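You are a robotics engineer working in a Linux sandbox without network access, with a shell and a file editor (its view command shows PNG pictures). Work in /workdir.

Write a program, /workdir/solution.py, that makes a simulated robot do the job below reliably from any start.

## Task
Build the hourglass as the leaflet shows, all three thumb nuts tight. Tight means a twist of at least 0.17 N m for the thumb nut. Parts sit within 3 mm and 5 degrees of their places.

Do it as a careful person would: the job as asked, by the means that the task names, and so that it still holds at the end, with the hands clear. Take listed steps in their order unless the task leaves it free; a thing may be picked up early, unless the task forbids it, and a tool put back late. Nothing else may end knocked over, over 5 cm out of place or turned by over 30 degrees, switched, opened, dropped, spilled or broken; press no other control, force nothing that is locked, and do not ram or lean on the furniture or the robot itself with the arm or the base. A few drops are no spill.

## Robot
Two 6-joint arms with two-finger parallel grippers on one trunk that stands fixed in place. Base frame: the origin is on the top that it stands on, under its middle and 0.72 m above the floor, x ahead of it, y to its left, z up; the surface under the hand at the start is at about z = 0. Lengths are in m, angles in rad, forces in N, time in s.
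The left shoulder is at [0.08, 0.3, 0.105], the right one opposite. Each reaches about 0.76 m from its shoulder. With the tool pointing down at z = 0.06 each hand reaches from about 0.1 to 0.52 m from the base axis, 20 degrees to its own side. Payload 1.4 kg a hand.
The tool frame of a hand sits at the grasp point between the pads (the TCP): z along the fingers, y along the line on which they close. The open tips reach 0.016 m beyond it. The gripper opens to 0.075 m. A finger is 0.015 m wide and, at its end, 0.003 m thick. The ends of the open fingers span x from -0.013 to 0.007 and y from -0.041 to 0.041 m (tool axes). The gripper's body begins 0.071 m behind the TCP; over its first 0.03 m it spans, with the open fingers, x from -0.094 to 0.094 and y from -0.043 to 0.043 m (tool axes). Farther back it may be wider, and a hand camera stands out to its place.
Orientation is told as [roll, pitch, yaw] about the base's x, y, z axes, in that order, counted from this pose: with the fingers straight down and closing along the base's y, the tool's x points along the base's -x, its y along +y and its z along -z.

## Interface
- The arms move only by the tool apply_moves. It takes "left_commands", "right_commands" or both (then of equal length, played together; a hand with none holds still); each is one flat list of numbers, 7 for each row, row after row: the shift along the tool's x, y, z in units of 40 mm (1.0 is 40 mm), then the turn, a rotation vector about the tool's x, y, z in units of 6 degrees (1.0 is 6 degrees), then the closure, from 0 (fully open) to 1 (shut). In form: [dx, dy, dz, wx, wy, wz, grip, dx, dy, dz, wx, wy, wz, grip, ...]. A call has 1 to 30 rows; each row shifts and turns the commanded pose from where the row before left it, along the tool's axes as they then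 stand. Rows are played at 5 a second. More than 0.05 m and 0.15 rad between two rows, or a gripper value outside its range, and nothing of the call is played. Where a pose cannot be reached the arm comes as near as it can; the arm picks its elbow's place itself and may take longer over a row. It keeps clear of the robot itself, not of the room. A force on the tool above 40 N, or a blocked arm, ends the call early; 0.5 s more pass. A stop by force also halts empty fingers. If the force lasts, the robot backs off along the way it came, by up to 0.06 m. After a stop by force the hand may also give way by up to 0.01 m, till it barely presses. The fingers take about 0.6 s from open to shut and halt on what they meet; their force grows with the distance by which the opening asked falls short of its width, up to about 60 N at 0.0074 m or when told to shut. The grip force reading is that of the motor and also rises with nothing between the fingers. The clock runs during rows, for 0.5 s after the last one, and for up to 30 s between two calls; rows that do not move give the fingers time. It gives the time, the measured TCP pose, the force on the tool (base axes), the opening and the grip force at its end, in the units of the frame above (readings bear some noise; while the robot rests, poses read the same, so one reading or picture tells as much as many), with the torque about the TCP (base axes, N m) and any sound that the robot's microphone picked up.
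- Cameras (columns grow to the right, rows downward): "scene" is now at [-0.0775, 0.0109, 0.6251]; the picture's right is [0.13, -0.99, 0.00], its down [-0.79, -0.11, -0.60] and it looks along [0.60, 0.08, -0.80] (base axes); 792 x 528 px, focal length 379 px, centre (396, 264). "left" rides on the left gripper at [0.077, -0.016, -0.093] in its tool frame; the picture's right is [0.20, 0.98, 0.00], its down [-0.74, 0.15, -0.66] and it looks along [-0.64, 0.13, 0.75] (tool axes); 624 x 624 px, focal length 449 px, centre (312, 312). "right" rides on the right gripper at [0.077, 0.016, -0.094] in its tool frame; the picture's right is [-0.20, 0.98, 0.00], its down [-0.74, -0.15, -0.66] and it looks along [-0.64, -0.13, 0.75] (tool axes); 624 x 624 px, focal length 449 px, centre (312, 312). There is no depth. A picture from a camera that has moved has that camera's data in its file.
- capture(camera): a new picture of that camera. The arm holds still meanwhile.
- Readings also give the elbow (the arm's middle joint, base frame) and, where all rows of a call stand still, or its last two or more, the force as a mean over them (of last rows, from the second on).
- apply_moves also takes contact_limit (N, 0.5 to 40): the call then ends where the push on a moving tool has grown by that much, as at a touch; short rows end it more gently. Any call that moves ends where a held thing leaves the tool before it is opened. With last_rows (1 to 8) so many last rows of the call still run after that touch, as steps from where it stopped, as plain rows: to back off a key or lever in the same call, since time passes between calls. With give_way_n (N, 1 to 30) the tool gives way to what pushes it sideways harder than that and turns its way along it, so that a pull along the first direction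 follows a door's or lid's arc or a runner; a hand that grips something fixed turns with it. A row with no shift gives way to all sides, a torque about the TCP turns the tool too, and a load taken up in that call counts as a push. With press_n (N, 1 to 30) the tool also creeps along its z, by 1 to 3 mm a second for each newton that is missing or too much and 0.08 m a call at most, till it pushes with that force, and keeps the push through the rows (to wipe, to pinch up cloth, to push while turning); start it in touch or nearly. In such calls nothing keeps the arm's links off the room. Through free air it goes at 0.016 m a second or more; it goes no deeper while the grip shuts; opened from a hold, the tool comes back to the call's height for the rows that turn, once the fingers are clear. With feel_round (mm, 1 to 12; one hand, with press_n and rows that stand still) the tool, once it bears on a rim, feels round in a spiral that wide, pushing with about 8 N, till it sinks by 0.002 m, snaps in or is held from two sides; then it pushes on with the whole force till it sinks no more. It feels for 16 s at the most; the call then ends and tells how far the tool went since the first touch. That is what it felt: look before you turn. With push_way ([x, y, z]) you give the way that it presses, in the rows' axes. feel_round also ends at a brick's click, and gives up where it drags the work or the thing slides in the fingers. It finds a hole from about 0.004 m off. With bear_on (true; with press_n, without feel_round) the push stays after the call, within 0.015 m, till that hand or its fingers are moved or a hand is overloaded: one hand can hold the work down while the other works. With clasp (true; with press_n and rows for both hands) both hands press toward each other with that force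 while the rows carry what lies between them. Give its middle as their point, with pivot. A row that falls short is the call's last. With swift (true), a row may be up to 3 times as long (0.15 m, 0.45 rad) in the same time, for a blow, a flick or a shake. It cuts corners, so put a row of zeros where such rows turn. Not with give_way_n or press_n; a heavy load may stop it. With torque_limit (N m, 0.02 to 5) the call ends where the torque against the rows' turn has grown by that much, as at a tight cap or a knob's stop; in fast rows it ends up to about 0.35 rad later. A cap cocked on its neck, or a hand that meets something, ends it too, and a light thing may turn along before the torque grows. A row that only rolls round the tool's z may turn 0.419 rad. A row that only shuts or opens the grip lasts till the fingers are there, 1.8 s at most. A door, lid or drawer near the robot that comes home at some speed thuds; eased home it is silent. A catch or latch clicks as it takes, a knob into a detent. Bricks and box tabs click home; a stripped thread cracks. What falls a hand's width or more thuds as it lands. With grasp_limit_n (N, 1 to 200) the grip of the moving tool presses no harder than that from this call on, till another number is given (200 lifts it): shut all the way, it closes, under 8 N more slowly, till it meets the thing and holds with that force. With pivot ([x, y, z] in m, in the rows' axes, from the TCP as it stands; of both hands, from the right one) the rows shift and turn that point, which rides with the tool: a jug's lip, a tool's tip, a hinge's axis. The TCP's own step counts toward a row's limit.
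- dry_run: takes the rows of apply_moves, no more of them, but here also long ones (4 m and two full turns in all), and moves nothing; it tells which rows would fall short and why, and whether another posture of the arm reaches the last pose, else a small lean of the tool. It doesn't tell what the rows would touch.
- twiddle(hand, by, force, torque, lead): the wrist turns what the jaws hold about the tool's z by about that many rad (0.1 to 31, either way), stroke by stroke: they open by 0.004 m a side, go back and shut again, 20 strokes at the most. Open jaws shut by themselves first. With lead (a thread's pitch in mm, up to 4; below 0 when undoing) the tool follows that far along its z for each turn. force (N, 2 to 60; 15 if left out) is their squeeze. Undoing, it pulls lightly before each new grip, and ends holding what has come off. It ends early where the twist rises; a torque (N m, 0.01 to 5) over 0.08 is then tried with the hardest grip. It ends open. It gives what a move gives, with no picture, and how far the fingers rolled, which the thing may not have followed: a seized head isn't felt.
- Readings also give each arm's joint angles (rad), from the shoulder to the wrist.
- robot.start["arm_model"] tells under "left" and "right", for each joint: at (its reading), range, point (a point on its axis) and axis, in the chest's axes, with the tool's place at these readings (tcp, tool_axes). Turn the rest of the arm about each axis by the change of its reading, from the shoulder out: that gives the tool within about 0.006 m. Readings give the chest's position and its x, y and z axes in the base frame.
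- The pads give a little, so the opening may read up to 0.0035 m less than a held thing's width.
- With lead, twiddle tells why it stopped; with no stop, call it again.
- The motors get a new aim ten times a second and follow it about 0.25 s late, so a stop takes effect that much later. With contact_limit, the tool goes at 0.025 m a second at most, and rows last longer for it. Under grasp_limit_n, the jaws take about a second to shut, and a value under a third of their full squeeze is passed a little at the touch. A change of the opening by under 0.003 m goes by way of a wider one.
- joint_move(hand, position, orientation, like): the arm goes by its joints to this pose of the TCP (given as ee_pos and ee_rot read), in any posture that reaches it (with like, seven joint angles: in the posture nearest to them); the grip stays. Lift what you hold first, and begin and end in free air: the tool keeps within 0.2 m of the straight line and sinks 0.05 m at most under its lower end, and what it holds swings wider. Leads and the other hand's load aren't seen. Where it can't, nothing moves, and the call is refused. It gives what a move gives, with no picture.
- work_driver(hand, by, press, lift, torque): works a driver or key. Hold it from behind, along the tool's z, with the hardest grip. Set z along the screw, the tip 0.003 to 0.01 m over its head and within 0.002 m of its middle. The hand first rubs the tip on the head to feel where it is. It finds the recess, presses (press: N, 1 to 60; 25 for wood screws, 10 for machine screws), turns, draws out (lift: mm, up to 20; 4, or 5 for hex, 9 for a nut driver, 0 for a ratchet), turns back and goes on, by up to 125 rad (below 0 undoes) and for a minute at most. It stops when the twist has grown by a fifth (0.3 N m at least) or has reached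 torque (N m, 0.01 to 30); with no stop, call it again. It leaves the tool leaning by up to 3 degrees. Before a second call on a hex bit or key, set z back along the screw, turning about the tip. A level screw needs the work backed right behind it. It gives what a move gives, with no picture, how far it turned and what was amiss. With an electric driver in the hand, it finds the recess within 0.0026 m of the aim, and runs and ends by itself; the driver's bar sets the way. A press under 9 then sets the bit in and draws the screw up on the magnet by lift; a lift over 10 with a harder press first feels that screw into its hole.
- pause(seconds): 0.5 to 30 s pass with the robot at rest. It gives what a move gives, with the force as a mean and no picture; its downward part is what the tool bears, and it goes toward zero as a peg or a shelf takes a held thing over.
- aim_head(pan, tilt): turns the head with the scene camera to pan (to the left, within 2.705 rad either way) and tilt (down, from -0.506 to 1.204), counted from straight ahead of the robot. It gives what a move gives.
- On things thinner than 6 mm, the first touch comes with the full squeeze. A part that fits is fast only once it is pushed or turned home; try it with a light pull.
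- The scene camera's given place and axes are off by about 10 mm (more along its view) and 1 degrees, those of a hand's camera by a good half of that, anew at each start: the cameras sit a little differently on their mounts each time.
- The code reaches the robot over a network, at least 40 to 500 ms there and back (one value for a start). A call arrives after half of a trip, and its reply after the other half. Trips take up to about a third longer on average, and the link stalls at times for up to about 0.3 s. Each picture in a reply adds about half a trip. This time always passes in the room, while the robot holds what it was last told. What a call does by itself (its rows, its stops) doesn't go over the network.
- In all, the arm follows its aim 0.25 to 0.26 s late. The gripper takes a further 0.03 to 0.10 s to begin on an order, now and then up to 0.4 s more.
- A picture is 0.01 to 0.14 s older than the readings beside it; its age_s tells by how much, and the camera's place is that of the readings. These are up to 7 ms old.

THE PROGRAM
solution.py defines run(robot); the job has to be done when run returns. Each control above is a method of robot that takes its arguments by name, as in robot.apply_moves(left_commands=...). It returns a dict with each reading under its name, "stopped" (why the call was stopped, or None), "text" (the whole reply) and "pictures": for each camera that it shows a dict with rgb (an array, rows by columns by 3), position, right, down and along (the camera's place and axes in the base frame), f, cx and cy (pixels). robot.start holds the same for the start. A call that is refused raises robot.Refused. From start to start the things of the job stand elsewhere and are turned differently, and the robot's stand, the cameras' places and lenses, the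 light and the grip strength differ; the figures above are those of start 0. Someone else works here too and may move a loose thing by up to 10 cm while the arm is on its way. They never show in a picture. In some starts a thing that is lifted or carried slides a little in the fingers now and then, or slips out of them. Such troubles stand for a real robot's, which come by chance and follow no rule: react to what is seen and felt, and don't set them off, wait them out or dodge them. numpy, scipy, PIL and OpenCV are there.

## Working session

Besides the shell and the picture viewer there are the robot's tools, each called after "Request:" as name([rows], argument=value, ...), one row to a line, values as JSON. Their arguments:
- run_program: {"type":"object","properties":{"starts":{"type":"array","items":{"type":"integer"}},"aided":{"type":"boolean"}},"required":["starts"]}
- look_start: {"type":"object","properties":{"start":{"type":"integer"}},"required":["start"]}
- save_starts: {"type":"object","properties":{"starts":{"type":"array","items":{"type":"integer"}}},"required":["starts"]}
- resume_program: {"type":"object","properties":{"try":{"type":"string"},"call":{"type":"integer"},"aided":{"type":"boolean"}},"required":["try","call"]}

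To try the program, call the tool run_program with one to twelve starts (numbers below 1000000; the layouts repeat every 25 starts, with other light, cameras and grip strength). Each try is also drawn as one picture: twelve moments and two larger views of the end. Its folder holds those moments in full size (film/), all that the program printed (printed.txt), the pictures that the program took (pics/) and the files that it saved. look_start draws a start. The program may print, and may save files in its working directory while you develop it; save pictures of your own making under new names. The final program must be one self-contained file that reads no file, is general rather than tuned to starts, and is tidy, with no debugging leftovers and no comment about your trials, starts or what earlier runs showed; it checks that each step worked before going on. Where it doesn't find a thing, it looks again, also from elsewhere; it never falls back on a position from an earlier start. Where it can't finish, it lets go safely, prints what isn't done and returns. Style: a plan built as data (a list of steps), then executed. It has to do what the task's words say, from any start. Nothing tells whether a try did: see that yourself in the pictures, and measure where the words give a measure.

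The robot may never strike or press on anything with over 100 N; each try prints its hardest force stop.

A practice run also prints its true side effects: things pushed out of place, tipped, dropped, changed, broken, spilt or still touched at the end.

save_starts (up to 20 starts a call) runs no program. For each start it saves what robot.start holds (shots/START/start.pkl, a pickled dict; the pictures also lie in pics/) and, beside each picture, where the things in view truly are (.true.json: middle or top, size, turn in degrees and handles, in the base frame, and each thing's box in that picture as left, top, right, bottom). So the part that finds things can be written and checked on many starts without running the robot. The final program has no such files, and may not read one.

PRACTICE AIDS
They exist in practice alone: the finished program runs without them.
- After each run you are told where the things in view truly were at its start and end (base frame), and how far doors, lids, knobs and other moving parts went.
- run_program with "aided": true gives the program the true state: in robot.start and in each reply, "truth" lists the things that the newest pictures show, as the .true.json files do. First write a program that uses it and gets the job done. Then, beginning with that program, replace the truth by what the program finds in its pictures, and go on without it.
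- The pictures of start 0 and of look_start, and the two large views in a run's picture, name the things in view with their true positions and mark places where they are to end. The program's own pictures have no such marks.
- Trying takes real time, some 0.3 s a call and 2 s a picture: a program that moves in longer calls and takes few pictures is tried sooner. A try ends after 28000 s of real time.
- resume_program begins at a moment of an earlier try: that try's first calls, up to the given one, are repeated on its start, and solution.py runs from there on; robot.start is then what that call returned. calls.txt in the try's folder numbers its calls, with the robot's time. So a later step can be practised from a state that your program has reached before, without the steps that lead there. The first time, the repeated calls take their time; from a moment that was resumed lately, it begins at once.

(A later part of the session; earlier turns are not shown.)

```bash
cd /workdir; cat src/30_kinematics.py src/40_vision.py
```

```text
# -------------------------------------------------------------- kinematics
# Joints: base turn, shoulder, elbow, wrist pitch, wrist yaw, roll.

SHOULDER, UPPER_ARM, FOREARM, BEND = (0.02, 0.0, 0.105), 0.264, 0.2522, 0.2402
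WRIST, HAND, CRANK = 0.074, 0.166, 0.044
CHAIN = [(shift(), Z), (shift(*SHOULDER), Y), (shift(z=UPPER_ARM) @ turn(Y, -BEND), Y),
         (shift(z=FOREARM) @ turn(Y, BEND), Y), (shift(z=WRIST), X), (shift(), Z)]
TOOL = len(CHAIN)
LOWEST = np.array([-2.55, -1.536, 0.035, -1.536, -1.536, -2.059])
HIGHEST = np.array([2.55, 2.059, 3.054, 1.536, 1.536, 2.059])
POINT_DOWN = turn(Y, np.pi)
FULL_GAP = 75 * MM
TIP = 16 * MM


def link_frames(base, joints):
    """The frames of the six links and of the tool."""
    frame, frames = shift(*base), []
    for i, (offset, axis) in enumerate(CHAIN):
        frame = frame @ offset @ turn(axis, joints[..., i])
        frames.append(frame)
    return np.stack(frames + [frame @ shift(CRANK, 0, HAND)], -3)


def joint_twists(base, joints):
    """One column for each joint: its motion as a twist about the base's origin."""
    frames = link_frames(base, joints)
    axes = np.array([frames[i, :3, axis] for i, (_, axis) in enumerate(CHAIN)])
    return np.vstack([cross(frames[:TOOL, :3, 3], axes).T, axes.T])


def solve_joints(base, tools):
    """The joints for tool poses, and their room to the nearest limit (below 0: no way)."""
    wrist = (tools @ shift(-CRANK, 0, -HAND))[..., :3, 3] - base
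    azimuth = heading(wrist)
    along = (turn(Z, -azimuth) @ tools)[..., :3, 2]
    pitch = np.arctan2(along[..., 0], along[..., 2]) % (2 * np.pi)
    yaw = -np.arcsin(np.clip(along[..., 1], -1, 1))
    out = norm(wrist[..., :2]) - SHOULDER[0] - WRIST * np.sin(pitch)
    up = wrist[..., 2] - SHOULDER[2] - WRIST * np.cos(pitch)
    cosine = (out ** 2 + up ** 2 - UPPER_ARM ** 2 - FOREARM ** 2) / (2 * UPPER_ARM * FOREARM)
    fold = np.arccos(np.clip(cosine, -1, 1))
    shoulder = np.arctan2(out, up) - np.arctan2(FOREARM * np.sin(fold),
                                                UPPER_ARM + FOREARM * np.cos(fold))
    rest = turn(X, -yaw) @ turn(Y, -pitch) @ turn(Z, -azimuth) @ tools
    joints = np.stack([azimuth, shoulder, fold + BEND, pitch - shoulder - fold - BEND, yaw,
                       heading(rest[..., :3, 0])], -1)
    return joints, np.minimum(joint_room(joints), 5 * (0.995 - cosine))


def joint_room(joints):
    return np.minimum(joints - LOWEST, HIGHEST - joints).min(-1)


def hand_axes(azimuth, tilt):
    """Fingers leaning toward the azimuth; the camera is below for a positive tilt."""
    return turn(Z, azimuth) @ turn(Y, -np.asarray(tilt)) @ POINT_DOWN


def finger(sections, side):
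    """A stretch of a finger from (z, least x, thickness) sections in mm."""
    return Solid([[x * MM, side * y * MM, z * MM] for z, least, thickness in sections
                  for x in (least, 7) for y in (0, thickness)])


FINGERTIPS = {side: finger([(16, -1, 3), (8, -10, 4), (-12, -28, 7)], side) for side in (1, -1)}
FINGER_ROOTS = {side: finger([(-12, -28, 7), (-56, -90, 25), (-70, -94, 25)], side)
                for side in (1, -1)}
PALM = Solid.box((-0.094, 0.008), (-0.043, 0.043), (-0.1, -0.07))
MOTOR = Solid.prism([(0.03, -0.2), (0.03, -0.1)], (-CRANK, 0))
LINKS = [(1, Solid.box((-0.035, 0.035), (-0.045, 0.045), (-0.03, UPPER_ARM + 0.03))),
         (2, Solid.box((-0.075, 0.03), (-0.035, 0.035), (-0.02, FOREARM + 0.02))),
         (3, Solid.box((-0.095, 0.03), (-0.033, 0.033), (-0.03, WRIST + 0.033)))]
CAMERA_STALK = Solid([[x + dx, y, z + dz] for x, z in ((-0.015, -0.125), (0.085, -0.112))
                      for y in (-0.014, 0.014) for dx, dz in ((0, -0.007), (0, 0.007))])
# ------------------------------------------------------------------ vision
# In this section poses and twists are in the camera's frame.

TILE = 0.08
SCATTER = np.random.default_rng(0).standard_normal((2400, 6)).clip(-2.8, 2.8)
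SCATTER[0] = 0
OPPONENTS = np.float32([[1, 0, -1], [-0.5, 1, -0.5], [1 / 3, 1 / 3, 1 / 3]])
EDGE_CHANNELS = np.float32([[0.7], [1.5], [1.0]]) * OPPONENTS


def blur(image, sigma):
    return cv2.GaussianBlur(image, (0, 0), sigma)


class Picture:
    """A picture, with maps of where it has edges and where it has a tint."""

    def __init__(self, shot):
        self.rgb = blur(shot["rgb"].astype(np.float32), 0.7)
        self.size = np.array(self.rgb.shape[1::-1])
        self.focal = shot["f"]
        self.centre = np.array([shot["cx"], shot["cy"]]) - 0.5
        self.tone = cv2.transform(np.log(self.rgb + 8), OPPONENTS)
        self.table_tone = np.zeros(3)
        self.maps = {}

    def project(self, points):
        return self.centre + self.focal * points[..., :2] / np.maximum(points[..., 2:], 0.01)

    def shows(self, points, border=4):
        pixels = self.project(points)
        inside = (pixels > border) & (pixels < self.size - 1 - border)
        return inside.all(-1) & (points[..., 2] > 0.03)

    def grain(self, level):
        """Edge directions, as doubled angles so that a jumble averages to nothing."""
        if ("grain", level) not in self.maps:
            if level == 1:
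                channels = cv2.transform(np.log(self.rgb + 25), EDGE_CHANNELS)
                dx, dy = (cv2.Sobel(channels, -1, i, 1 - i, scale=1 / 8) for i in (1, 0))
                xx, yy, xy = (cv2.transform(a * b, np.ones((1, 3)))
                              for a, b in ((dx, dx), (dy, dy), (dx, dy)))
                field = np.dstack([xx - yy, 2 * xy]) / (xx + yy + 0.022 ** 2)[..., None]
                field = blur(field, 0.7)
            else:
                field = blur(self.grain(1), 0.8 * level) * np.float32(0.55 + 0.4 * level)
            self.maps["grain", level] = field
        return self.maps["grain", level]

    def tint(self, name):
        if name not in self.maps:
            mean, spread = TINTS[name]
            off = (self.tone - np.float32(self.table_tone + mean)) / np.float32(spread)
            self.maps[name] = np.exp(-0.5 * cv2.transform(off * off, np.ones((1, 3))))
        return self.maps[name]

    def lookup(self, image, x, y, z):
        """A map's values where these points appear."""
        scale, centre = np.float32(self.focal) / np.maximum(z, 0.01), np.float32(self.centre)
        return cv2.remap(image, x * scale + centre[0], y * scale + centre[1], cv2.INTER_NEAREST)

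    def nearest_edges(self, pixels, normals, reach):
        """How far along each normal the best edge lies, and how strong it is."""
        steps = np.arange(-reach - 1.5, reach + 1.51, 0.5)
        spots = (pixels[:, None] + steps[:, None] * normals[:, None]).astype(np.float32)
        colours = cv2.remap(self.rgb, spots[..., 0], spots[..., 1], cv2.INTER_LINEAR,
                            borderMode=cv2.BORDER_REPLICATE) @ EDGE_CHANNELS.T
        slope = norm(colours[:, 3:] - colours[:, :-3]) / 1.5
        before, peak, after = slope[:, :-2], slope[:, 1:-1], slope[:, 2:]
        where = steps[2:-3] + 0.25
        strength = np.minimum(peak / (colours[:, 2:-3, 2] + 25) / 0.08, 1)
        strength = strength * ((peak > before) & (peak >= after) & (strength > 0.15))
        best = (np.arange(len(pixels)),
                (strength * np.exp(-0.8 * (where / reach) ** 2)).argmax(1))
        bend = np.minimum(before[best] - 2 * peak[best] + after[best], -1e-6)
        between = np.clip(0.25 * (before[best] - after[best]) / bend, -0.25, 0.25)
        return where[best[1]] + between, strength[best]


@dataclass
class Sighting:
    """A shape fitted to a picture."""
    pose: np.ndarray
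    shown: float = 0.0        # share of the outline that the camera could see
    support: float = 0.0      # share of that which lies on edges
    tint: float = 0.0         # how well the colour fits
    information: np.ndarray = None
    pull: np.ndarray = None


class Matcher:
    """Fits one shape to one picture, leaving out what the screens hide."""

    def __init__(self, picture, shape, screens=()):
        self.picture, self.shape, self.screens = picture, shape, screens

    def visible(self, points):
        shown = self.picture.shows(points)
        if not shown.any():
            return shown
        rays = unit(points)
        middle = unit(rays[shown].mean(0))
        cone = np.arccos(min(1, (rays[shown] @ middle).min()))
        for solid, into, centre, margin in self.screens:
            width = np.arcsin(min(1, (solid.radius + margin) / norm(centre)))
            if width > 1.5 or np.arccos(min(1, unit(centre) @ middle)) < cone + width:
                ends = carry(into, points - (2.5 * MM + 1.5 * margin) * rays)
                shown &= ~solid.crosses(into[:3, 3], ends, margin)
        return shown

    def outline(self, pose):
        """The visible outline: points, normals across it, border marks, visible share."""
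        points, across, border = self.shape.outline(inverse(pose)[:3, 3])
        points, across = carry(pose, points), across @ pose[:3, :3].T
        shown = self.visible(points)
        return points[shown], across[shown], border[shown], shown.sum() / max(len(shown), 1)

    def sensitivity(self, pose, points, across):
        """Pixels that each outline point moves along its normal for a twist."""
        scale = self.picture.focal / (points[:, 2] * norm(across[:, :2]))
        return scale[:, None] * np.c_[across, cross(points - pose[:3, 3], across)]

    def agreement(self, pose, moves, level):
        """For each move of the shape, how well the edges and how well the colours agree."""
        points, across, border, _ = self.outline(pose)
        if len(points) < 6:
            return np.zeros((2, len(moves)))
        rows = np.float32(moves[:, :3]).transpose(1, 0, 2).reshape(-1, 4)

        def read(image, spots):
            moved = rows @ np.float32([*spots.T, np.ones(len(spots))])
            return self.picture.lookup(image, *moved.reshape(3, len(moves), -1))

        some = slice(None, None, 1 + len(points) // 70)
        doubled = 2 * heading(across[some])
        directions = np.float32([np.cos(doubled), np.sin(doubled)]).T.ravel()
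        grain = read(self.picture.grain(level), points[some]).reshape(len(moves), -1)
        edges = grain @ directions / len(doubled)

        patches = carry(pose, self.shape.patches(inverse(pose)[:3, 3]))
        patches = patches[self.visible(patches)]
        if len(patches) < 3 or not border.any():
            return edges, np.zeros(len(moves))
        tint = self.picture.tint(self.shape.tint)
        halo = (points + across * 4 * points[:, 2:] / self.picture.focal)[border]
        return edges, (read(tint, patches).mean(1)
                       - 0.5 * read(tint, halo[::1 + len(halo) // 20]).mean(1))

    def search(self, pose, covariance):
        """The twist, of those that the covariance allows, that agrees best; coarse to fine."""
        points, across, _, _ = self.outline(pose)
        values, vectors = np.linalg.eigh(covariance)
        root = vectors * np.sqrt(np.maximum(values, 0))
        _, spread, axes = np.linalg.svd(self.sensitivity(pose, points, across) @ root,
                                        full_matrices=False)
        spread, root = spread / np.sqrt(len(points)) + 1e-9, root @ axes.T
        if spread[0] < 0.7:
            return np.zeros(6)
        level = next((n for n in (1, 2, 4) if np.maximum(1, 3 * spread / n).prod() < 2400), 8)
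        count = int(np.clip(4 * np.maximum(1, 3 * spread / level).prod(), 200, 2400))
        tries = 1.2 * SCATTER[:count] * (spread > 0.4)
        for level in (n for n in (8, 4, 2, 1, 1) if n <= level):
            edges, tint = self.agreement(pose, nudge(pose, tries @ root.T) @ inverse(pose), level)
            order = np.argsort(0.008 * dot(tries, tries) - edges - 0.5 * tint)
            kept = tries[order[:1]]
            for other in tries[order[1:60]]:
                if len(kept) < 8 and norm((kept - other) * spread).min() > level:
                    kept = np.vstack([kept, other])
            jitter = SCATTER[:600 // len(kept)] * np.minimum(0.7, 0.6 * level / spread)
            tries = (kept[:, None] + jitter * (spread > 0.4)).reshape(-1, 6)
        return root @ kept[0]

    def fit(self, pose, covariance):
        """Finds the shape near the pose."""
        if len(self.outline(pose)[0]) < 8:
            return Sighting(pose)
        twist, swell = self.search(pose, covariance), 0.0
        for reach in (3, 2.5, 2, 1.5, 1.5):
            fitted = nudge(pose, twist)
            points, across, border, shown = self.outline(fitted)
            if len(points) < 8:
                return Sighting(pose)
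            normals = unit(across[:, :2])
            pixels = self.picture.project(points) + swell * border[:, None] * normals
            offsets, strength = self.picture.nearest_edges(pixels, normals, reach)
            spacing = self.shape.spacing * self.picture.focal / points[:, 2]
            weights = (strength * np.minimum(1, spacing / 4) / 0.6 ** 2
                       / (1 + (offsets / (0.4 * reach)) ** 2) ** 2)
            weights *= min(1, 130 / (weights.sum() + 1e-9))
            # Blur makes outlines look a little fatter or thinner: one more unknown.
            rows = np.c_[self.sensitivity(fitted, points, across), border]
            normal, pull = rows.T @ (weights[:, None] * rows), rows.T @ (weights * offsets)
            stiffness, swelling = normal[6, 6] + 0.25 ** -2, pull[6] - swell * 0.25 ** -2
            information = normal[:6, :6] - np.outer(normal[6, :6], normal[6, :6]) / stiffness
            pull = pull[:6] - normal[6, :6] * swelling / stiffness
            step = np.linalg.solve(np.eye(6) + covariance @ information, covariance @ pull - twist)
            twist, swell = twist + step, swell + (swelling - normal[6, :6] @ step) / stiffness
        edges, tint = self.agreement(fitted, np.eye(4)[None], 1)
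        close = np.minimum(1, 2.5 * strength) * (abs(offsets) < 0.9)
        return Sighting(fitted, shown, (close.mean() + edges[0]) / 2, tint[0], information, pull)

    def scan(self, table, rests, tiles, size, level):
        """Slides resting poses over tiles of the table; gives (score, pose, rest), best first."""
        found = []
        tint = self.picture.tint(self.shape.tint)
        reach = size / 2 + self.shape.radius
        block = np.array(list(itertools.product((-reach, reach), (-reach, reach), (0, 0.05))))
        for tile in tiles:
            corners = carry(table, block + [*tile, 0])
            pixels = self.picture.project(corners).clip(0, self.picture.size).astype(int)
            (left, top), (right, bottom) = pixels.min(0), pixels.max(0)
            if size >= TILE and (tint[top:bottom, left:right] > 0.4).sum() < 12:
                continue
            count = int(size * self.picture.focal / max(corners[:, 2].mean(), 0.2) / level) + 2
            grid = np.array(list(itertools.product(np.linspace(-size, size, count) / 2, repeat=2)))
            moves = shift(*table[:3, :2] @ grid.T)
            for rest in rests:
                pose = table @ shift(*tile) @ rest.pose
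                scores = sum(self.agreement(pose, moves, level))
                for _ in range(2):
                    best = scores.argmax()
                    found.append((scores[best], moves[best] @ pose, rest))
                    scores[norm(grid - grid[best]) < 0.02] = -1
        return sorted(found, key=lambda entry: -entry[0])
```

```bash
cd /workdir; cat src/50_estimate.py src/60_arm.py src/70_world.py
```

```text
# ---------------------------------------------------------------- estimate

class Estimate:
    """The joint covariance of small errors in all that is estimated."""

    def __init__(self):
        self.covariance = np.zeros((0, 0))
        self.members = []

    def enrol(self, member, sigmas):
        slot = slice(len(self.covariance), len(self.covariance) + len(sigmas))
        self.covariance = np.pad(self.covariance, (0, len(sigmas)))
        self.members.append(member)
        self.loosen(slot, sigmas)
        return slot

    def loosen(self, slot, sigmas, keep=1.0):
        """Adds doubt to some errors, after scaling what there was by keep."""
        keep = np.broadcast_to(keep, len(sigmas))
        self.covariance[slot] *= keep[:, None]
        self.covariance[:, slot] *= keep
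        self.covariance[slot, slot] += np.diag(np.square(sigmas))

    def replace(self, slot, rows):
        """Some errors become a linear function of all the present ones."""
        self.covariance[slot] = rows @ self.covariance
        self.covariance[:, slot] = self.covariance @ rows.T

    def fuse(self, misfit, information, pull=0.0):
        """Takes in a measurement; misfit() gives its Jacobian and residual."""
        total = np.zeros(len(self.covariance))
        for _ in range(3):
            rows, residual = misfit()
            linked = self.covariance @ rows.T
            gain = linked @ np.linalg.inv(np.eye(len(rows)) + information @ rows @ linked)
            step = gain @ (information @ (residual + rows @ total) + pull) - total
            total += step
            for member in self.members:
                member.correct(step[member.slot])
            if abs(step).max() < 0.004:
                break
        self.covariance -= gain @ information @ linked.T
        self.covariance = (self.covariance + self.covariance.T) / 2


class Anchor:
    """A frame whose pose is taken as exact."""

    def __init__(self, estimate):
        self.estimate, self.pose = estimate, np.eye(4)

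    def jacobian(self):
        return np.zeros((6, len(self.estimate.covariance)))


class Frame:
    """A frame with an uncertain pose on its parent."""

    def __init__(self, parent, local, sigmas):
        self.estimate, self.parent, self.local = parent.estimate, parent, local
        self.slot = self.estimate.enrol(self, sigmas)

    @property
    def pose(self):
        return self.parent.pose @ self.local

    def correct(self, step):
        if self.local is not None:
            self.local = nudge(self.local, step)

    def jacobian(self):
        """Its motion, as a twist about the base's origin, for each error."""
        rows = self.parent.jacobian()
        rows[:, self.slot] += twist_about(-self.pose[:3, 3]) @ twist_axes(self.parent.pose)
        return rows

    def jacobian_in(self, other):
        """Its motion about its own origin as another frame sees it."""
        return (twist_axes(other.pose).T @ twist_about(self.pose[:3, 3])
                @ (self.jacobian() - other.jacobian()))

    def pose_in(self, other):
        return inverse(other.pose) @ self.pose

    def covariance_in(self, other):
        rows = self.jacobian_in(other)
        return rows @ self.estimate.covariance @ rows.T

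    def attach(self, parent):
        """From now on it moves with this parent."""
        self.estimate.replace(self.slot, self.jacobian_in(parent))
        self.parent, self.local = parent, self.pose_in(parent)

    def put(self, parent, local, sigmas):
        """Starts afresh from this pose."""
        self.parent, self.local = parent, local
        self.estimate.loosen(self.slot, sigmas, keep=0.0)

    def loosen(self, sigmas):
        self.estimate.loosen(self.slot, sigmas)

    def measure(self, other, pose, information, pull=0.0):
        """Takes in that it has this pose in the other frame."""
        self.estimate.fuse(lambda: (self.jacobian_in(other), twist_to(pose, self.pose_in(other))),
                           information, pull)


def doubt(across=0.0, up=0.0, tilt=0.0, spin=0.0):
    """Standard deviations of a twist, from mm and degrees."""
    return np.array([across * MM, across * MM, up * MM, tilt * DEG, tilt * DEG, spin * DEG])


class Thing(Frame):
    """A part or a piece of the surroundings; its local pose is None until it is found."""

    def __init__(self, base, shape):
        super().__init__(base, None, np.zeros(6))
        self.shape = shape
        self.misses = 0       # pictures in a row that should have shown it and did not
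        self.seen_at = -1     # the number of the last picture that showed it
        self.seen_near = False
        self.fitted = False   # whether it is in its place in the hourglass

    @property
    def found(self):
        return self.local is not None

    @property
    def middle(self):
        return (self.pose @ shift(z=self.shape.height / 2))[:3, 3]
# -------------------------------------------------------------------- arms

CAMERA_AXES = np.array([[0.203, 0.9792, 0], [-0.7384, 0.1531, -0.6567], [-0.6431, 0.1332, 0.7541]])
CAMERA_PLACES = {"left": (0.0773, -0.0161, -0.094), "right": (0.0775, 0.016, -0.0925)}
CAMERA_BODY = Solid.box((-0.016, 0.016), (-0.016, 0.016), (-0.026, 0.002))
LINK_MASSES = [(1, 1.3, (0, 0, UPPER_ARM / 2)), (2, 1.0, (0, 0, FOREARM / 2)),
               (3, 0.45, (0, 0, WRIST / 2)), (5, 0.9, (0.008, 0, 0.06))]
OFFSET_DOUBT = np.array([1.5, 1.8, 2.0, 2.2, 2.0, 2.5]) * DEG
SLACK_DOUBT = np.array([0.1, 0.12, 0.15, 0.2, 0.15, 0.2]) * DEG
FLEX = np.array([0, 0.05, 0.2, 0.3, 0.2, 0]) * DEG    # per N m
FLEX_DOUBT = np.array([0, 0.08, 0.25, 0.5, 0.4, 0.4]) * DEG


def orthonormal(matrix):
    left, _, right = np.linalg.svd(matrix)
    return left @ right


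def camera_pose(position, axes):
    pose = shift(*position)
    pose[:3, :3] = orthonormal(np.array(axes, float).T)
    return pose


class Arm:
    """An arm: what its motors read, where it truly is, and what it was last told.

    A true joint angle is the motor's plus a fixed offset, a slack that changes
    with the posture, and a flex that grows with the weight on the joint.
    """

    def __init__(self, estimate, side, reading):
        self.estimate, self.side = estimate, side
        self.sign = 1 if side == "left" else -1
        self.base = np.array([0.06, 0.3 * self.sign, 0.0])
        self.errors = np.array([np.zeros(6), np.zeros(6), FLEX])
        self.slot = estimate.enrol(self, np.r_[OFFSET_DOUBT, SLACK_DOUBT, FLEX_DOUBT])
        mirror = np.array([[1, self.sign, 1]])
        self.mount = camera_pose(CAMERA_PLACES[side], CAMERA_AXES * mirror * [[self.sign], [1], [1]])
        self.camera = Frame(self, self.mount, doubt(5.5, 5.5, 0.45, 0.45))
        self.held = None
        self.motors = None
        self.read(reading)
        self.command = self.tool_at(self.motors)
        self.closure = 1 - min(self.gap / FULL_GAP, 1)

    def tool_at(self, joints):
        return link_frames(self.base, joints)[..., TOOL, :, :]

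    def solve(self, tools):
        return solve_joints(self.base, tools)

    def read(self, reading):
        roll, pitch, yaw = reading[self.side + "_ee_rot"]
        self.gap = reading[self.side + "_finger_gap"]
        self.note(shift(*reading[self.side + "_ee_pos"])
                  @ turn(Z, yaw) @ turn(Y, pitch) @ turn(X, roll) @ POINT_DOWN)

    def note(self, tool):
        """Takes in the tool's pose as the motors tell it."""
        motors = self.solve(tool)[0]
        if self.motors is not None:
            keep = np.exp(-norm(motors - self.motors) / 0.8 - 0.002)
            self.estimate.loosen(slice(self.slot.start + 6, self.slot.start + 12),
                                 SLACK_DOUBT * np.sqrt(1 - keep ** 2), keep)
            self.errors[1] *= keep
        self.motors = motors
        self.torques = self.weight_torques(motors) + self.load_torques(motors)
        self.correct(np.zeros(18))

    def torques_of(self, joints, masses):
        frames, twists = link_frames(self.base, joints), joint_twists(self.base, joints)
        torques = np.zeros(6)
        for link, mass, centre in masses:
            point = (frames[link] @ shift(*centre))[:3, 3]
            torques[:link + 1] -= 9.81 * mass * (twist_about(point) @ twists)[2, :link + 1]
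        return torques

    def weight_torques(self, joints):
        return self.torques_of(joints, LINK_MASSES)

    def load_torques(self, joints):
        if self.held is None:
            return np.zeros(6)
        centre = (self.held.local @ shift(z=min(self.held.shape.height / 2, 0.05)))[:3, 3]
        return self.torques_of(joints, [(TOOL, self.held.shape.mass, centre)])

    def motors_for(self, joints):
        """The motor angles that give these true joint angles."""
        offset, slack, flex = self.errors
        return joints - offset - slack - flex * (self.weight_torques(joints)
                                                 + self.load_torques(joints))

    def correct(self, step):
        self.errors += step.reshape(3, 6)
        offset, slack, flex = self.errors
        self.joints = self.motors + offset + slack + flex * self.torques
        self.frames = link_frames(self.base, self.joints)
        self.pose = self.frames[TOOL]
        self.twists = joint_twists(self.base, self.joints)

    def jacobian(self):
        rows = np.zeros((6, len(self.estimate.covariance)))
        rows[:, self.slot] = np.c_[self.twists, self.twists, self.twists * self.torques]
        return rows

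    def body(self, gap):
        """Its solids as (name, link, pose on the link, solid)."""
        parts = [("link", link, np.eye(4), solid) for link, solid in LINKS]
        parts += [("palm", TOOL, np.eye(4), solid) for solid in (PALM, MOTOR)]
        parts.append(("camera", TOOL, self.camera.local, CAMERA_BODY))
        parts.append(("camera", TOOL, shift(0, self.mount[1, 3] / 2, 0), CAMERA_STALK))
        for side in (1, -1):
            aside = shift(y=side * gap / 2)
            parts += [("tip", TOOL, aside, FINGERTIPS[side]),
                      ("finger", TOOL, aside, FINGER_ROOTS[side])]
        return parts
# ------------------------------------------------------------------- world

INVENTORY = [FOOT, TOP, LEAFLET, BOARD, PLANT, BULB] + 3 * [COLUMN, COLLAR, NUT] + 2 * [CORK]
SCENERY = (LEAFLET, BOARD, PLANT)
WALL_BEHIND_LEAFLET = 0.21


@dataclass
class Rest:
    """A way in which a shape can rest on the table, and how exactly it does."""
    pose: np.ndarray
    sigmas: np.ndarray


def upright_rests(shape):
    if shape in (BULB, COLUMN):
        return [Rest(shift(z=BOARD_HEIGHT * (shape is COLUMN)), doubt(0, 5, 0.2))]
    period, count = {FOOT: (120, 20), TOP: (120, 15), LEAFLET: (180, 40),
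                     BOARD: (180, 18)}.get(shape, (0, 1))
    return [Rest(turn(Z, i * period * DEG / count), doubt(0, 0.1, 0.05, period / count))
            for i in range(count)]


def fallen_rests(shape):
    """Lying on its side; the bulb may also lean, and a nut may lie on its dome."""
    if shape not in (BULB, COLUMN, COLLAR, NUT):
        return []
    pivot = 0.03 if shape is BULB else shape.height / 2
    yaws = np.arange(0, 360 if shape in (BULB, NUT) else 180, 12 if shape.height > 0.1 else 20)
    tilts = {BULB: [(90, 2), (50, 12)]}.get(shape, [(90, 2)])
    rests = [Rest(shift(z=shape.radius) @ turn(Z, yaw * DEG) @ turn(Y, tilt * DEG) @ shift(z=-pivot),
                  doubt(0, 2 + spread / 4, spread, 8))
             for yaw in yaws for tilt, spread in tilts]
    if shape is NUT:
        rests.append(Rest(shift(z=shape.height) @ POINT_DOWN, doubt(0, 1, 10)))
    return rests


class World:
    """The robot, the things about it, and what its cameras tell of them."""

    def __init__(self, robot):
        self.robot = robot
        self.estimate = Estimate()
        self.base, self.head = Anchor(self.estimate), Anchor(self.estimate)
        self.arms = {side: Arm(self.estimate, side, robot.start) for side in ("left", "right")}
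        self.cameras = {side: arm.camera for side, arm in self.arms.items()}
        self.cameras["scene"] = Frame(self.head, np.eye(4), doubt(7, 14, 0.7, 0.7))
        self.things = [Thing(self.base, shape) for shape in INVENTORY]
        self.foot, self.top, self.leaflet, self.board, self.plant, self.bulb = self.things[:6]
        self.table_tones = {}
        self.pictures = 0
        self.eye = self.picture = None

    def all_of(self, shape):
        return [thing for thing in self.things if thing.shape is shape]

    def found(self):
        return [thing for thing in self.things if thing.found]

    def look(self, eye):
        """Takes a picture and refines all that it shows."""
        self.take_in(eye, self.robot.capture(camera=eye)["pictures"][eye])

    def take_in(self, eye, shot):
        told = camera_pose(shot["position"], [shot["right"], shot["down"], shot["along"]])
        if eye == "scene":
            self.head.pose = told
        else:
            self.arms[eye].note(told @ inverse(self.arms[eye].mount))
        self.eye, self.picture = eye, Picture(shot)
        self.pictures += 1
        self.learn_table_tone()
        for thing in self.found():
            self.observe(thing)
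        self.picture.maps.clear()

    @property
    def camera(self):
        return self.cameras[self.eye]

    def learn_table_tone(self):
        spots = np.array(list(itertools.product(np.arange(0.1, 0.55, 0.02),
                                                np.arange(-0.55, 0.55, 0.02), [0])))
        spots = carry(inverse(self.camera.pose), spots)
        spots = spots[self.matcher(None).visible(spots)]
        tones = self.table_tones.setdefault(self.eye, [])
        if len(spots) > 60:
            x, y = self.picture.project(spots).astype(int).T
            tone = self.picture.tone[y, x]
            tone = tone[(tone[:, 2] > 4.2) & (tone[:, 0] > -0.3)]
            if len(tone) > 30:
                tones.append(np.median(tone[tone[:, 0] <= np.median(tone[:, 0]) + 0.02], axis=0))
        self.picture.table_tone = np.median(tones or [[-0.1, -0.03, 4.8]], axis=0)

    def matcher(self, shape, but=None):
        """A matcher for the last picture that knows what stands in the way."""
        screens = [(solid, thing.pose, 0.3 * MM) for thing in self.found() if thing is not but
                   for solid in thing.shape.solids]
        for side, arm in self.arms.items():
            own = side == self.eye
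            screens += [(solid, arm.frames[link] @ local, 0.5 * MM if own else 10 * MM)
                        for name, link, local, solid in arm.body(arm.gap)
                        if not own or name in ("tip", "finger", "palm")]
        camera = self.camera.pose
        intos = [inverse(pose) @ camera for _, pose, _ in screens]
        return Matcher(self.picture, shape,
                       [(solid, into, (solid.centre - into[:3, 3]) @ into[:3, :3], margin)
                        for (solid, _, margin), into in zip(screens, intos)])

    def observe(self, thing):
        """Fits the thing to the last picture; gives whether it was there, or None if hidden."""
        pose = thing.pose_in(self.camera)
        ends = carry(pose, np.outer([0, 0.5, 1], [0, 0, thing.shape.height]))
        if not self.picture.shows(ends, -100).any():
            return None
        covariance = thing.covariance_in(self.camera)
        sighting = self.matcher(thing.shape, thing).fit(pose, covariance + self.model_doubt(thing))
        if self.convincing(thing.shape, sighting):
            self.accept(thing, sighting)
            return True
        if sighting.shown < 0.6:
            return None
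        thing.misses += 1
        return False

    @staticmethod
    def model_doubt(thing):
        rough = thing.shape in SCENERY
        return np.diag(np.square(doubt(4, 4, 1.5, 1.5) if rough else doubt(0.15, 0.15, 0.1, 0.1)))

    @staticmethod
    def convincing(shape, sighting):
        least_tint = -1 if shape in (FOOT, TOP, BULB) else 0.1
        return sighting.shown > 0.25 and sighting.support > 0.5 and sighting.tint > least_tint

    def accept(self, thing, sighting):
        soften = np.linalg.inv(np.eye(6) + sighting.information @ self.model_doubt(thing))
        thing.measure(self.camera, sighting.pose, soften @ sighting.information,
                      soften @ sighting.pull)
        thing.misses, thing.seen_at = 0, self.pictures
        thing.seen_near |= self.eye != "scene"

    def in_reach(self, spots):
        """Which places of the table could hold a part."""
        near = np.min([norm(spots[:, :2] - arm.base[:2]) for arm in self.arms.values()], 0)
        inside = (near < 0.85) & (spots[:, 0] > -0.12)
        if self.leaflet.found:
            front = self.leaflet.pose
            inside &= (spots[:, :2] - front[:2, 3]) @ front[:2, 1] > -WALL_BEHIND_LEAFLET - 0.03
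        return inside

    def is_taken(self, shape, pose):
        """Whether something else is known to be where this would be."""
        middle = (pose @ shift(z=min(shape.height / 2, 0.03)))[:3, 3]
        robot = [(arm.base, 0.075) for arm in self.arms.values()] + [(np.zeros(3), 0.06)]
        if any(norm(middle[:2] - centre[:2]) < radius for centre, radius in robot):
            return True
        for thing in self.found():
            local = carry(inverse(thing.pose), middle[None])[0]
            if thing.shape is BOARD:
                if shape in (CORK, TOP, FOOT) and (abs(local[:2]) < [0.09, 0.07]).all():
                    return True
            elif shape not in SCENERY:
                balls = thing.shape.balls
                room = 0.5 * min(shape.radius, 0.06)
                if (norm(balls[:, :3] - local) < balls[:, 3] + room).any():
                    return True
        return False

    def discover(self, shape, fallen=False, around=None):
        """Searches the last picture for things of this shape that are not found yet."""
        wanted = [thing for thing in self.all_of(shape) if not thing.found]
        rests = fallen_rests(shape) if fallen else upright_rests(shape)
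        if not wanted or not rests:
            return
        camera = self.camera.pose
        table = inverse(camera)
        size = 3 * TILE if shape is LEAFLET else TILE
        tiles = np.array(list(itertools.product(np.arange(-0.08, 0.9, size),
                                                np.arange(-0.96, 1.0, size), [0])))
        useful = self.in_reach(tiles) & self.picture.shows(carry(table, tiles), -40)
        if around is not None:
            useful &= norm(tiles[:, :2] - around[:2]) < 0.16
        sightings = []
        for pose, rest in self.candidates(shape, rests, table, tiles[useful, :2], size):
            sigmas = twist_axes(table) * (rest.sigmas + doubt(5, 3, 0.7))
            sighting = self.matcher(shape).fit(pose, sigmas @ sigmas.T)
            if self.convincing(shape, sighting) and sighting.shown > 0.45:
                sightings.append((self.merit(shape, sighting), sighting, rest))
        for merit, sighting, rest in sorted(sightings, key=lambda entry: -entry[0]):
            pose = self.camera.pose @ sighting.pose
            if wanted and merit > 0 and not self.is_taken(shape, pose):
                yaw = heading(pose[:3, 2]) - heading(rest.pose[:3, 2]) if fallen else 0.0
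                level = turn(Z, yaw) @ rest.pose
                if rest.sigmas[5] and not fallen:
                    level = turn(Z, heading(pose[:3, 0]))
                level[:2, 3] = pose[:2, 3]
                thing = wanted.pop(0)
                thing.put(self.base, level, rest.sigmas * [1, 1, 1, 1, 1, 3] + doubt(50))
                thing.seen_near = False
                self.accept(thing, sighting)

    def candidates(self, shape, rests, table, tiles, size):
        """A few promising (pose, rest) for the shape, well apart from each other."""
        matcher = Matcher(self.picture, shape)
        if shape in (FOOT, TOP):
            discs = Matcher(self.picture, DISC).scan(table, upright_rests(DISC), tiles, size, 2)
            tiles = [(inverse(table) @ pose)[:2, 3] for _, pose, _ in discs[:6]]
            scored = matcher.scan(table, rests, tiles, 0.012, 2)
        else:
            level = 8 if shape is LEAFLET else 4 if len(rests) > 1 else 2
            scored = matcher.scan(table, rests, tiles, size, level)
        screened, chosen = self.matcher(shape), []
        for score, pose, rest in scored[:150]:
            ends = carry(pose, np.outer([0.2, 0.8], [0, 0, shape.height]))
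            if (score > 0.2 and len(chosen) < 10
                    and all(norm(ends - other).max() > 0.012 for _, _, other in chosen)
                    and screened.visible(ends).any()
                    and not self.is_taken(shape, inverse(table) @ pose)):
                chosen.append((pose, rest, ends))
        return [(pose, rest) for pose, rest, _ in chosen]

    @staticmethod
    def merit(shape, sighting):
        """Above 0 for a sighting that is good enough to believe with no other evidence."""
        return sighting.support + 0.5 * sighting.tint - (0.6 if shape is BULB else 0.7)
```

```bash
cd /workdir; cat dev/build.py dev/draw.py dev/mont.py dev/mv.py dev/xp.py; cat tmp/t1.py
```

```text
import glob, sys, os, shutil
def source(): return '\n\n'.join(open(f).read().rstrip('\n')+'\n' for f in sorted(glob.glob('/workdir/src/*.py')))
def module():
    open('/workdir/build/hg.py','w').write(source()); sys.path.insert(0,'/workdir/build'); import hg; return hg
import numpy as np, cv2
def overlay(hg,w,hand=False,scale=1):
    im=np.clip(w.picture.rgb[:,:,::-1],0,255); im=(255*(im/255)**0.8).astype(np.uint8)
    im=cv2.resize(im,None,fx=scale,fy=scale,interpolation=cv2.INTER_CUBIC)
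    def dots(P,col):
        for q in w.picture.project(P):
            if abs(q).max()<3000: cv2.circle(im,tuple(int(round(((x+.5)*scale-.5)*8)) for x in q),6,col,-1,cv2.LINE_AA,3)
    for t in w.found():
        P=w.matcher(t.shape,t).outline(t.pose_in(w.camera))[0]
        dots(P,(0,255,0) if t.seen_at==w.pictures else (0,0,255))
    if hand:
        C=hg.inverse(w.camera.pose)
        for arm in w.arms.values():
            for name,link,local,s in arm.body(arm.gap):
                P=hg.carry(C@arm.frames[link]@local,s.corners)
                if P[:,2].min()>0.02: cv2.polylines(im,[cv2.convexHull(((w.picture.project(P)+.5)*scale).astype(np.int32))],True,(255,128,0),1)
    return im
import sys, cv2, numpy as np, os
def mont(files,out,cols=3,scale=1.0,gamma=1.0):
    ims=[]
    for f in files:
        im=cv2.imread(f) if isinstance(f,str) else f.copy()
        if gamma!=1: im=(255*(im/255.)**gamma).astype(np.uint8)
        im=cv2.resize(im,None,fx=scale,fy=scale,interpolation=cv2.INTER_AREA if scale<1 else cv2.INTER_CUBIC)
        if isinstance(f,str): cv2.putText(im,f.split('/')[-3][-8:]+' '+os.path.basename(f)[:-4],(4,14),0,0.45,(0,255,255),1)
        ims.append(im)
    h=max(i.shape[0] for i in ims); w=max(i.shape[1] for i in ims)
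    rows=-(-len(ims)//cols); M=np.zeros((rows*h,min(cols,len(ims))*w,3),np.uint8)
    for k,im in enumerate(ims): M[k//cols*h:k//cols*h+im.shape[0],k%cols*w:k%cols*w+im.shape[1]]=im
    cv2.imwrite(out,M)
if __name__=='__main__':
    mont(sys.argv[4:],'/workdir/tmp/a.png',int(sys.argv[1]),float(sys.argv[2]),float(sys.argv[3]))
from kin import *
import pickle, time
class Dev:
    def __init__(s,robot):
        s.r=robot; s.last=robot.start; s.log=[]
        s.cmd={k:read_pose(robot.start,k) for k in SIDE}; s.grip={k:0.0 for k in SIDE}
    def note(s,tag,r):
        d={k:v for k,v in r.items() if k not in('pictures','text')}
        if 'pictures' in r: d['pictures']={c:dict(p) for c,p in r['pictures'].items()}
        d['tag']=tag; d['cmd']={k:(v[0].copy(),v[1].copy()) for k,v in s.cmd.items()}
        if 'left_ee_pos' in r: s.last=r
        else:
            for k,v in s.last.items():
                if k.startswith(('left','right','head','time')): d[k]=v
        s.log.append(d); return r
    def save(s): pickle.dump(s.log,open('log.pkl','wb'))
    def rows(s,side,poses):
        p,R=s.cmd[side]; out=[]
        for p2,R2 in poses:
            out+=list(R.T@(p2-p)/0.04)+list(np.degrees(Rot.from_matrix(R.T@R2).as_rotvec())/6)+[s.grip[side]]
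            p,R=p2,R2
        s.cmd[side]=(p,R); return [float(x) for x in out]
    def play(s,paths,tag='move',**kw):
        n=max(len(v) for v in paths.values())
        for k in paths: paths[k]=list(paths[k])+[paths[k][-1]]*(n-len(paths[k]))
        for i in range(0,n,30):
            r=s.r.apply_moves(**{k+'_commands':s.rows(k,v[i:i+30]) for k,v in paths.items()},**kw)
            s.note(tag,r)
            if r['stopped']: print('STOPPED',tag,r['stopped'])
        return r
    def jpath(s,side,us,step=0.045,turn=0.14):
        out=[]; u0=ik(side,*s.cmd[side],margin=-0.1)
        for u in us:
            n=1
            while True:
                P=[fk(side,u0+(u-u0)*t) for t in np.linspace(0,1,n+1)]
                if all(np.linalg.norm(a[0]-b[0])<step and Rot.from_matrix(a[1].T@b[1]).magnitude()<turn for a,b in zip(P,P[1:])): break
                n+=1
            out+=P[1:]; u0=u
        return out
    def lpath(s,side,p,R,step=0.045,turn=0.14):
        p0,R0=s.cmd[side]; w=Rot.from_matrix(R@R0.T).as_rotvec()
        n=max(1,int(np.ceil(max(np.linalg.norm(p-p0)/step,np.linalg.norm(w)/turn))))
        return [(p0+(p-p0)*t,Rot.from_rotvec(w*t).as_matrix()@R0) for t in np.linspace(0,1,n+1)[1:]]
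    def cap(s,cam,tag='cap'): return s.note(tag,s.r.capture(camera=cam))
    def head(s,pan,tilt): return s.note('head',s.r.aim_head(pan=pan,tilt=tilt))
    def lift(s):
        paths={}
        for k in SIDE:
            p,R=s.cmd[k]; u=ik(k,p,R,-0.1); out=[]; t0=np.arccos(-R[2,2])
            for z in np.linspace(p[2],0.29,8)[1:]:
                for t in np.arange(0,1.2,0.01):
                    R2=rz(u[0])@ry(-t)@rz(-u[0])@R; p2=np.array([p[0],p[1],z])
                    if ik(k,p2,R2,0.03) is not None: break
                out.append((p2,R2))
            s.cmd[k]=(p,R)
            paths[k]=s.jpath(k,[ik(k,*o) for o in out])
        s.play(paths,'lift')
from mv import *
np.set_printoptions(precision=4,suppress=True,linewidth=200)
BIAS={1:[-0.283,0.165,-0.386,0.675,0.158,-2.908],7:[-0.066,0.25,-0.084,0.803,0.522,-0.516],8:[0.334,-1.901,2.728,-2.747,-1.419,1.921]}
FR=np.array([.005,.012,.014,.016,.013,.014])
class X(Dev):
    def __init__(s,robot,k):
        Dev.__init__(s,robot); s.b=np.radians(BIAS[k]); s.side='left'; s.truth=robot.start.get('truth',[])
    def note(s,tag,r):
        if 'truth' in r: s.truth=r['truth']
        return Dev.note(s,tag,r)
    def u(s): return canon('left',s.last['left_joint angles'])+s.b
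    def pose(s): return fk('left',s.u())
    def near(s,name,p):
        T=[t for t in s.truth if t['name']==name]
        return min(T,key=lambda t:np.linalg.norm(np.array(t['centre'])-p)) if T else None
    def upath(s,us,hold=0,**kw):
        u0=s.u(); out=[]; d=np.zeros(6)
        for u in us:
            d=np.where(abs(u-u0)>0.002,np.sign(u-u0),d); out.append(np.clip(u-s.b+0.8*FR*d,LO+.005,HI-.005)); u0=u
        P=s.jpath('left',out,kw.pop('step',0.04),kw.pop('turn',0.13))
        return s.play({'left':P+[P[-1]]*hold},**kw)
    def line(s,p,R,step=0.02,**kw):
        p0,R0=s.pose(); w=Rot.from_matrix(R@R0.T).as_rotvec(); n=max(2,int(np.ceil(max(np.linalg.norm(p-p0)/step,np.linalg.norm(w)/0.1))))
        return s.upath([ik('left',p0+(p-p0)*t,Rot.from_rotvec(w*t).as_matrix()@R0,-0.05) for t in np.linspace(0,1,n+1)[1:]],hold=1,**kw)
    def settle(s,p,R,n=4):
        ut=ik('left',p,R,-0.05)
        for i in range(n):
            e=ut-s.u(); q=s.pose()[0]-p
            if np.linalg.norm(q)<0.0008: break
            c=ik('left',*s.cmd['left'],-0.2)+s.b; lag=c-s.u()
            c2=np.where(abs(e)<0.002,c,np.where(e*lag>0,c+0.8*e,ut+0.7*FR*np.sign(e)))
            P=fk('left',c2-s.b); s.play({'left':[P,P]},'settle')
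        print('settled',i,(s.pose()[0]-p)*1000)
    def go(s,p,R): s.upath([ik('left',p,R)],hold=1)
    def hand(s,gap,**kw):
        s.grip['left']=1-gap/0.075; r=s.play({'left':[s.cmd['left']]*2},'grip',**kw); print('gap',r['left_finger_gap'],r['left_gripper_force'],r['text'].split('\n')[0][:200]); return r
def az(p): return np.arctan2(p[1]-0.3,p[0]-0.06)
import sys; sys.path.insert(0,'/workdir/dev')
import build, pickle, json, time, numpy as np, glob
from draw import overlay; from mont import mont
hg=build.module(); np.set_printoptions(precision=3,suppress=True,linewidth=200)
class R: pass
ims=[]; V=int(sys.argv[1])
for k in sys.argv[2:]:
    r=R(); r.start=pickle.load(open(f'shots/{k}/start.pkl','rb')); w=hg.World(r); t0=time.process_time()
    T=json.load(open(f'shots/{k}/pics/000_scene.true.json'))['things']
    w.take_in('scene',r.start['pictures']['scene']); tt=[]
    if V:
        def merit(shape,s,m=hg.World.merit):
            p=(w.camera.pose@s.pose)[:3,3]; d=min([np.linalg.norm(p[:2]-t['centre'][:2]) for t in T if t['name']==shape.name]+[9])
            print('  ',shape.name,p,'d %.3f shown %.2f sup %.2f tint %.2f'%(d,s.shown,s.support,s.tint)); return m(shape,s)
        w.merit=merit
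    for s in [hg.FOOT,hg.TOP,hg.LEAFLET,hg.COLUMN,hg.BOARD,hg.BULB,hg.CORK,hg.COLLAR,hg.NUT]:
        t=time.process_time(); w.discover(s,around=np.median([c.middle for c in w.all_of(hg.COLUMN) if c.found] or [[9,9,9]],0) if s is hg.BOARD else None); tt.append(time.process_time()-t)
    out=[]
    for t in w.found():
        c=t.middle; D=[np.linalg.norm(c[:2]-x['centre'][:2]) for x in T if x['name']==t.shape.name]; D=[abs(d-.0965) for d in D] if t.shape is hg.LEAFLET else D
        out.append('%s:%.0f'%(t.shape.name.split()[-1][:4],1000*min(D+[.999])))
    print(k,' '.join(out),'| MISS',[x['name'].split()[-1] for x in T if 'box' in x and not any(t.shape.name==x['name'] and np.linalg.norm(t.middle[:2]-x['centre'][:2])<.08 for t in w.found())],np.round(tt,1) if V else round(sum(tt),1))
    ims.append(overlay(hg,w,True))
mont(ims[:4],'tmp/a.png',2,1)
```

View /workdir/start0/pics/000_scene.png

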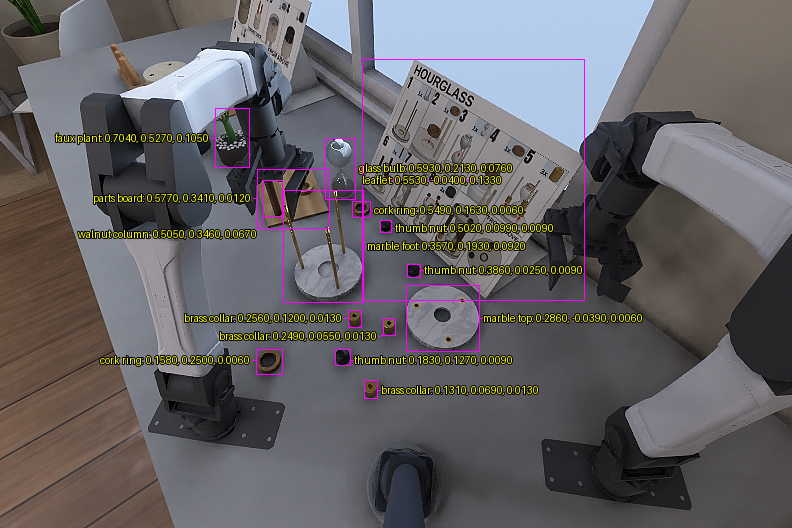

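```bash
cd /workdir; python3 -c "
import json
T=json.load(open('shots/1/pics/000_scene.true.json'))
print(T.keys())
for t in T['things']: print(t)
"; ls runs/006_start1 runs/006_start1/pics | head -60; cat solution.py | head -40; cat tmp/tab.py
```

```text
dict_keys(['time_s', 'things'])
{'name': 'marble foot', 'centre': [0.412, 0.139, 0.092], 'size': [0.134, 0.134, 0.184], 'yaw': 120.0, 'tilt': 0, 'foot_top_z': [0.0, 0.184], 'box': [411, 151, 474, 252]}
{'name': 'glass bulb', 'centre': [0.538, 0.43, 0.076], 'size': [0.057, 0.054, 0.152], 'yaw': 76.0, 'tilt': 0, 'foot_top_z': [0.0, 0.152], 'box': [333, 99, 362, 160]}
{'name': 'cork ring', 'centre': [0.443, 0.397, 0.006], 'size': [0.04, 0.04, 0.012], 'yaw': 58.0, 'tilt': 0, 'foot_top_z': [0.0, 0.012], 'box': [337, 176, 354, 190]}
{'name': 'cork ring', 'centre': [0.214, 0.429, 0.006], 'size': [0.04, 0.04, 0.012], 'yaw': 154.0, 'tilt': 0, 'foot_top_z': [0.0, 0.012], 'box': [270, 241, 290, 259]}
{'name': 'marble top', 'centre': [0.195, -0.092, 0.006], 'size': [0.132, 0.134, 0.012], 'yaw': -69.0, 'tilt': 0, 'foot_top_z': [0.0, 0.012], 'box': [484, 319, 563, 395]}
{'name': 'brass collar', 'centre': [0.216, 0.261, 0.013], 'size': [0.021, 0.021, 0.025], 'yaw': 86.0, 'tilt': 0, 'foot_top_z': [0.0, 0.025], 'box': [345, 267, 357, 282]}
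{'name': 'walnut column', 'centre': [0.574, 0.337, 0.067], 'size': [0.017, 0.017, 0.118], 'yaw': -138.0, 'tilt': 0, 'foot_top_z': [0.008, 0.126], 'box': [386, 112, 394, 158]}
{'name': 'brass collar', 'centre': [0.335, 0.322, 0.013], 'size': [0.021, 0.021, 0.025], 'yaw': 37.0, 'tilt': 0, 'foot_top_z': [0.0, 0.025], 'box': [346, 215, 357, 230]}
{'name': 'walnut column', 'centre': [0.529, 0.297, 0.067], 'size': [0.017, 0.017, 0.118], 'yaw': -138.0, 'tilt': 0, 'foot_top_z': [0.008, 0.126], 'box': [394, 128, 402, 173]}
{'name': 'brass collar', 'centre': [0.36, -0.044, 0.013], 'size': [0.021, 0.021, 0.025], 'yaw': -47.0, 'tilt': 0, 'foot_top_z': [0.0, 0.025], 'box': [512, 264, 526, 279]}
{'name': 'walnut column', 'centre': [0.485, 0.257, 0.067], 'size': [0.017, 0.017, 0.118], 'yaw': -138.0, 'tilt': 0, 'foot_top_z': [0.008, 0.126], 'box': [402, 145, 411, 190]}
{'name': 'thumb nut', 'centre': [0.293, 0.364, 0.009], 'size': [0.025, 0.025, 0.018], 'yaw': -102.0, 'tilt': 0, 'foot_top_z': [0.0, 0.018], 'box': [319, 226, 332, 238]}
{'name': 'thumb nut', 'centre': [0.278, 0.17, 0.009], 'size': [0.025, 0.025, 0.018], 'yaw': 81.0, 'tilt': 0, 'foot_top_z': [0.0, 0.018], 'box': [398, 261, 411, 275]}
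{'name': 'thumb nut', 'centre': [0.085, 0.151, 0.009], 'size': [0.025, 0.025, 0.018], 'yaw': 111.0, 'tilt': 0, 'foot_top_z': [0.0, 0.018], 'box': [364, 347, 379, 363]}
{'name': 'leaflet', 'centre': [0.54, -0.042, 0.133], 'size': [0.42, 0.193, 0.265], 'yaw': -135.0, 'tilt': 0, 'foot_top_z': [0.0, 0.265], 'box': [457, 42, 710, 302]}
runs/006_start1:
calls.txt
film
film.png
log.pkl
pics
printed.txt
solution.py

runs/006_start1/pics:
000_left.json
000_left.png
000_right.json
000_right.png
000_scene.json
000_scene.png
005_left.json
005_left.png
010_left.json
010_left.png
012_left.json
012_left.png
016_left.json
016_left.png
024_left.json
024_left.png
028_left.json
028_left.png
031_left.json
031_left.png
033_left.json
033_left.png
052_left.json
052_left.png
111_left.json
111_left.png
116_left.json
116_left.png
122_left.json
122_left.png
124_left.json
124_left.png
128_left.json
128_left.png
135_left.json
135_left.png
148_left.json
148_left.png
153_left.json
153_left.png
155_left.json
155_left.png
import sys; sys.path.insert(0,'/workdir/dev')
from mv import *
np.set_printoptions(precision=1,suppress=True,linewidth=200)
FR=np.array([.006,.013,.014,.017,.013,.012])
def run(robot):
    d=Dev(robot); d.lift(); rng=np.random.default_rng(1)
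    u0=ik('left',np.array([0.36,0.25,0.25]),tool(-0.17,0.52))
    d.play({'left':d.jpath('left',[u0])}); res={}
    for rep in range(12):
      for name,amps in dict(a=[2,-1.7,1.45,-1.2,1,-.8,0],b=[3,-2.6,2.2,-1.9,1.6,-1.3,1.1,-.9,0],c=[3,-2.2,1.6,-1.1,0],e=[4,-3.3,2.7,-2.2,1.7,-1.2,0],f=[2,2,-1.6,-1.6,1.3,1.3,-1.1,-1.1,.8,.8,0]).items():
        u=u0+rng.uniform(-1,1,6)*0.012
        r=d.play({'left':[fk('left',u+a*FR*np.array([1,1,-1,1,1,1])) for a in amps]},swift=True); um=canon('left',r['left_joint angles'])
        res.setdefault(name,[]).append(np.r_[um-u,fk('left',um)[0]-fk('left',u)[0]]*1000)
    for k,v in res.items(): print(k,np.mean(v,0),np.std(v,0))
import json, collections, numpy as np
L=np.array([.06,.3]);R=np.array([.06,-.3])
def f(x):
    c=np.array(x['centre'][:2]); return f"({c[0]:.2f},{c[1]:.2f}|L{np.linalg.norm(c-L):.2f} R{np.linalg.norm(c-R):.2f})"
for i in range(25):
    d=collections.defaultdict(dict)
    for cam in ['scene','left','right']:
        t=json.load(open(f'/workdir/shots/{i}/pics/000_{cam}.true.json'))['things']
        for x in t: d[x['name']][tuple(x['centre'])]=x
    g=lambda n:list(d[n].values())
    b=g('glass bulb')
    print(i,'foot',[f(x) for x in g('marble foot')],'bulb',[(f(x),x['centre'][2],x['tilt'],x['yaw']) for x in b],'top',[f(x) for x in g('marble top')],'col',[f(x)[-12:] for x in g('walnut column')])
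```

```bash
cd /workdir; python3 dev/mont.py 3 0.6 0.8 start0/pics/000_left.png start0/pics/000_right.png $(ls runs/006_start1/pics/*left.png | sed -n '2p;4p;6p;9p')
```

```text
(no output)
```

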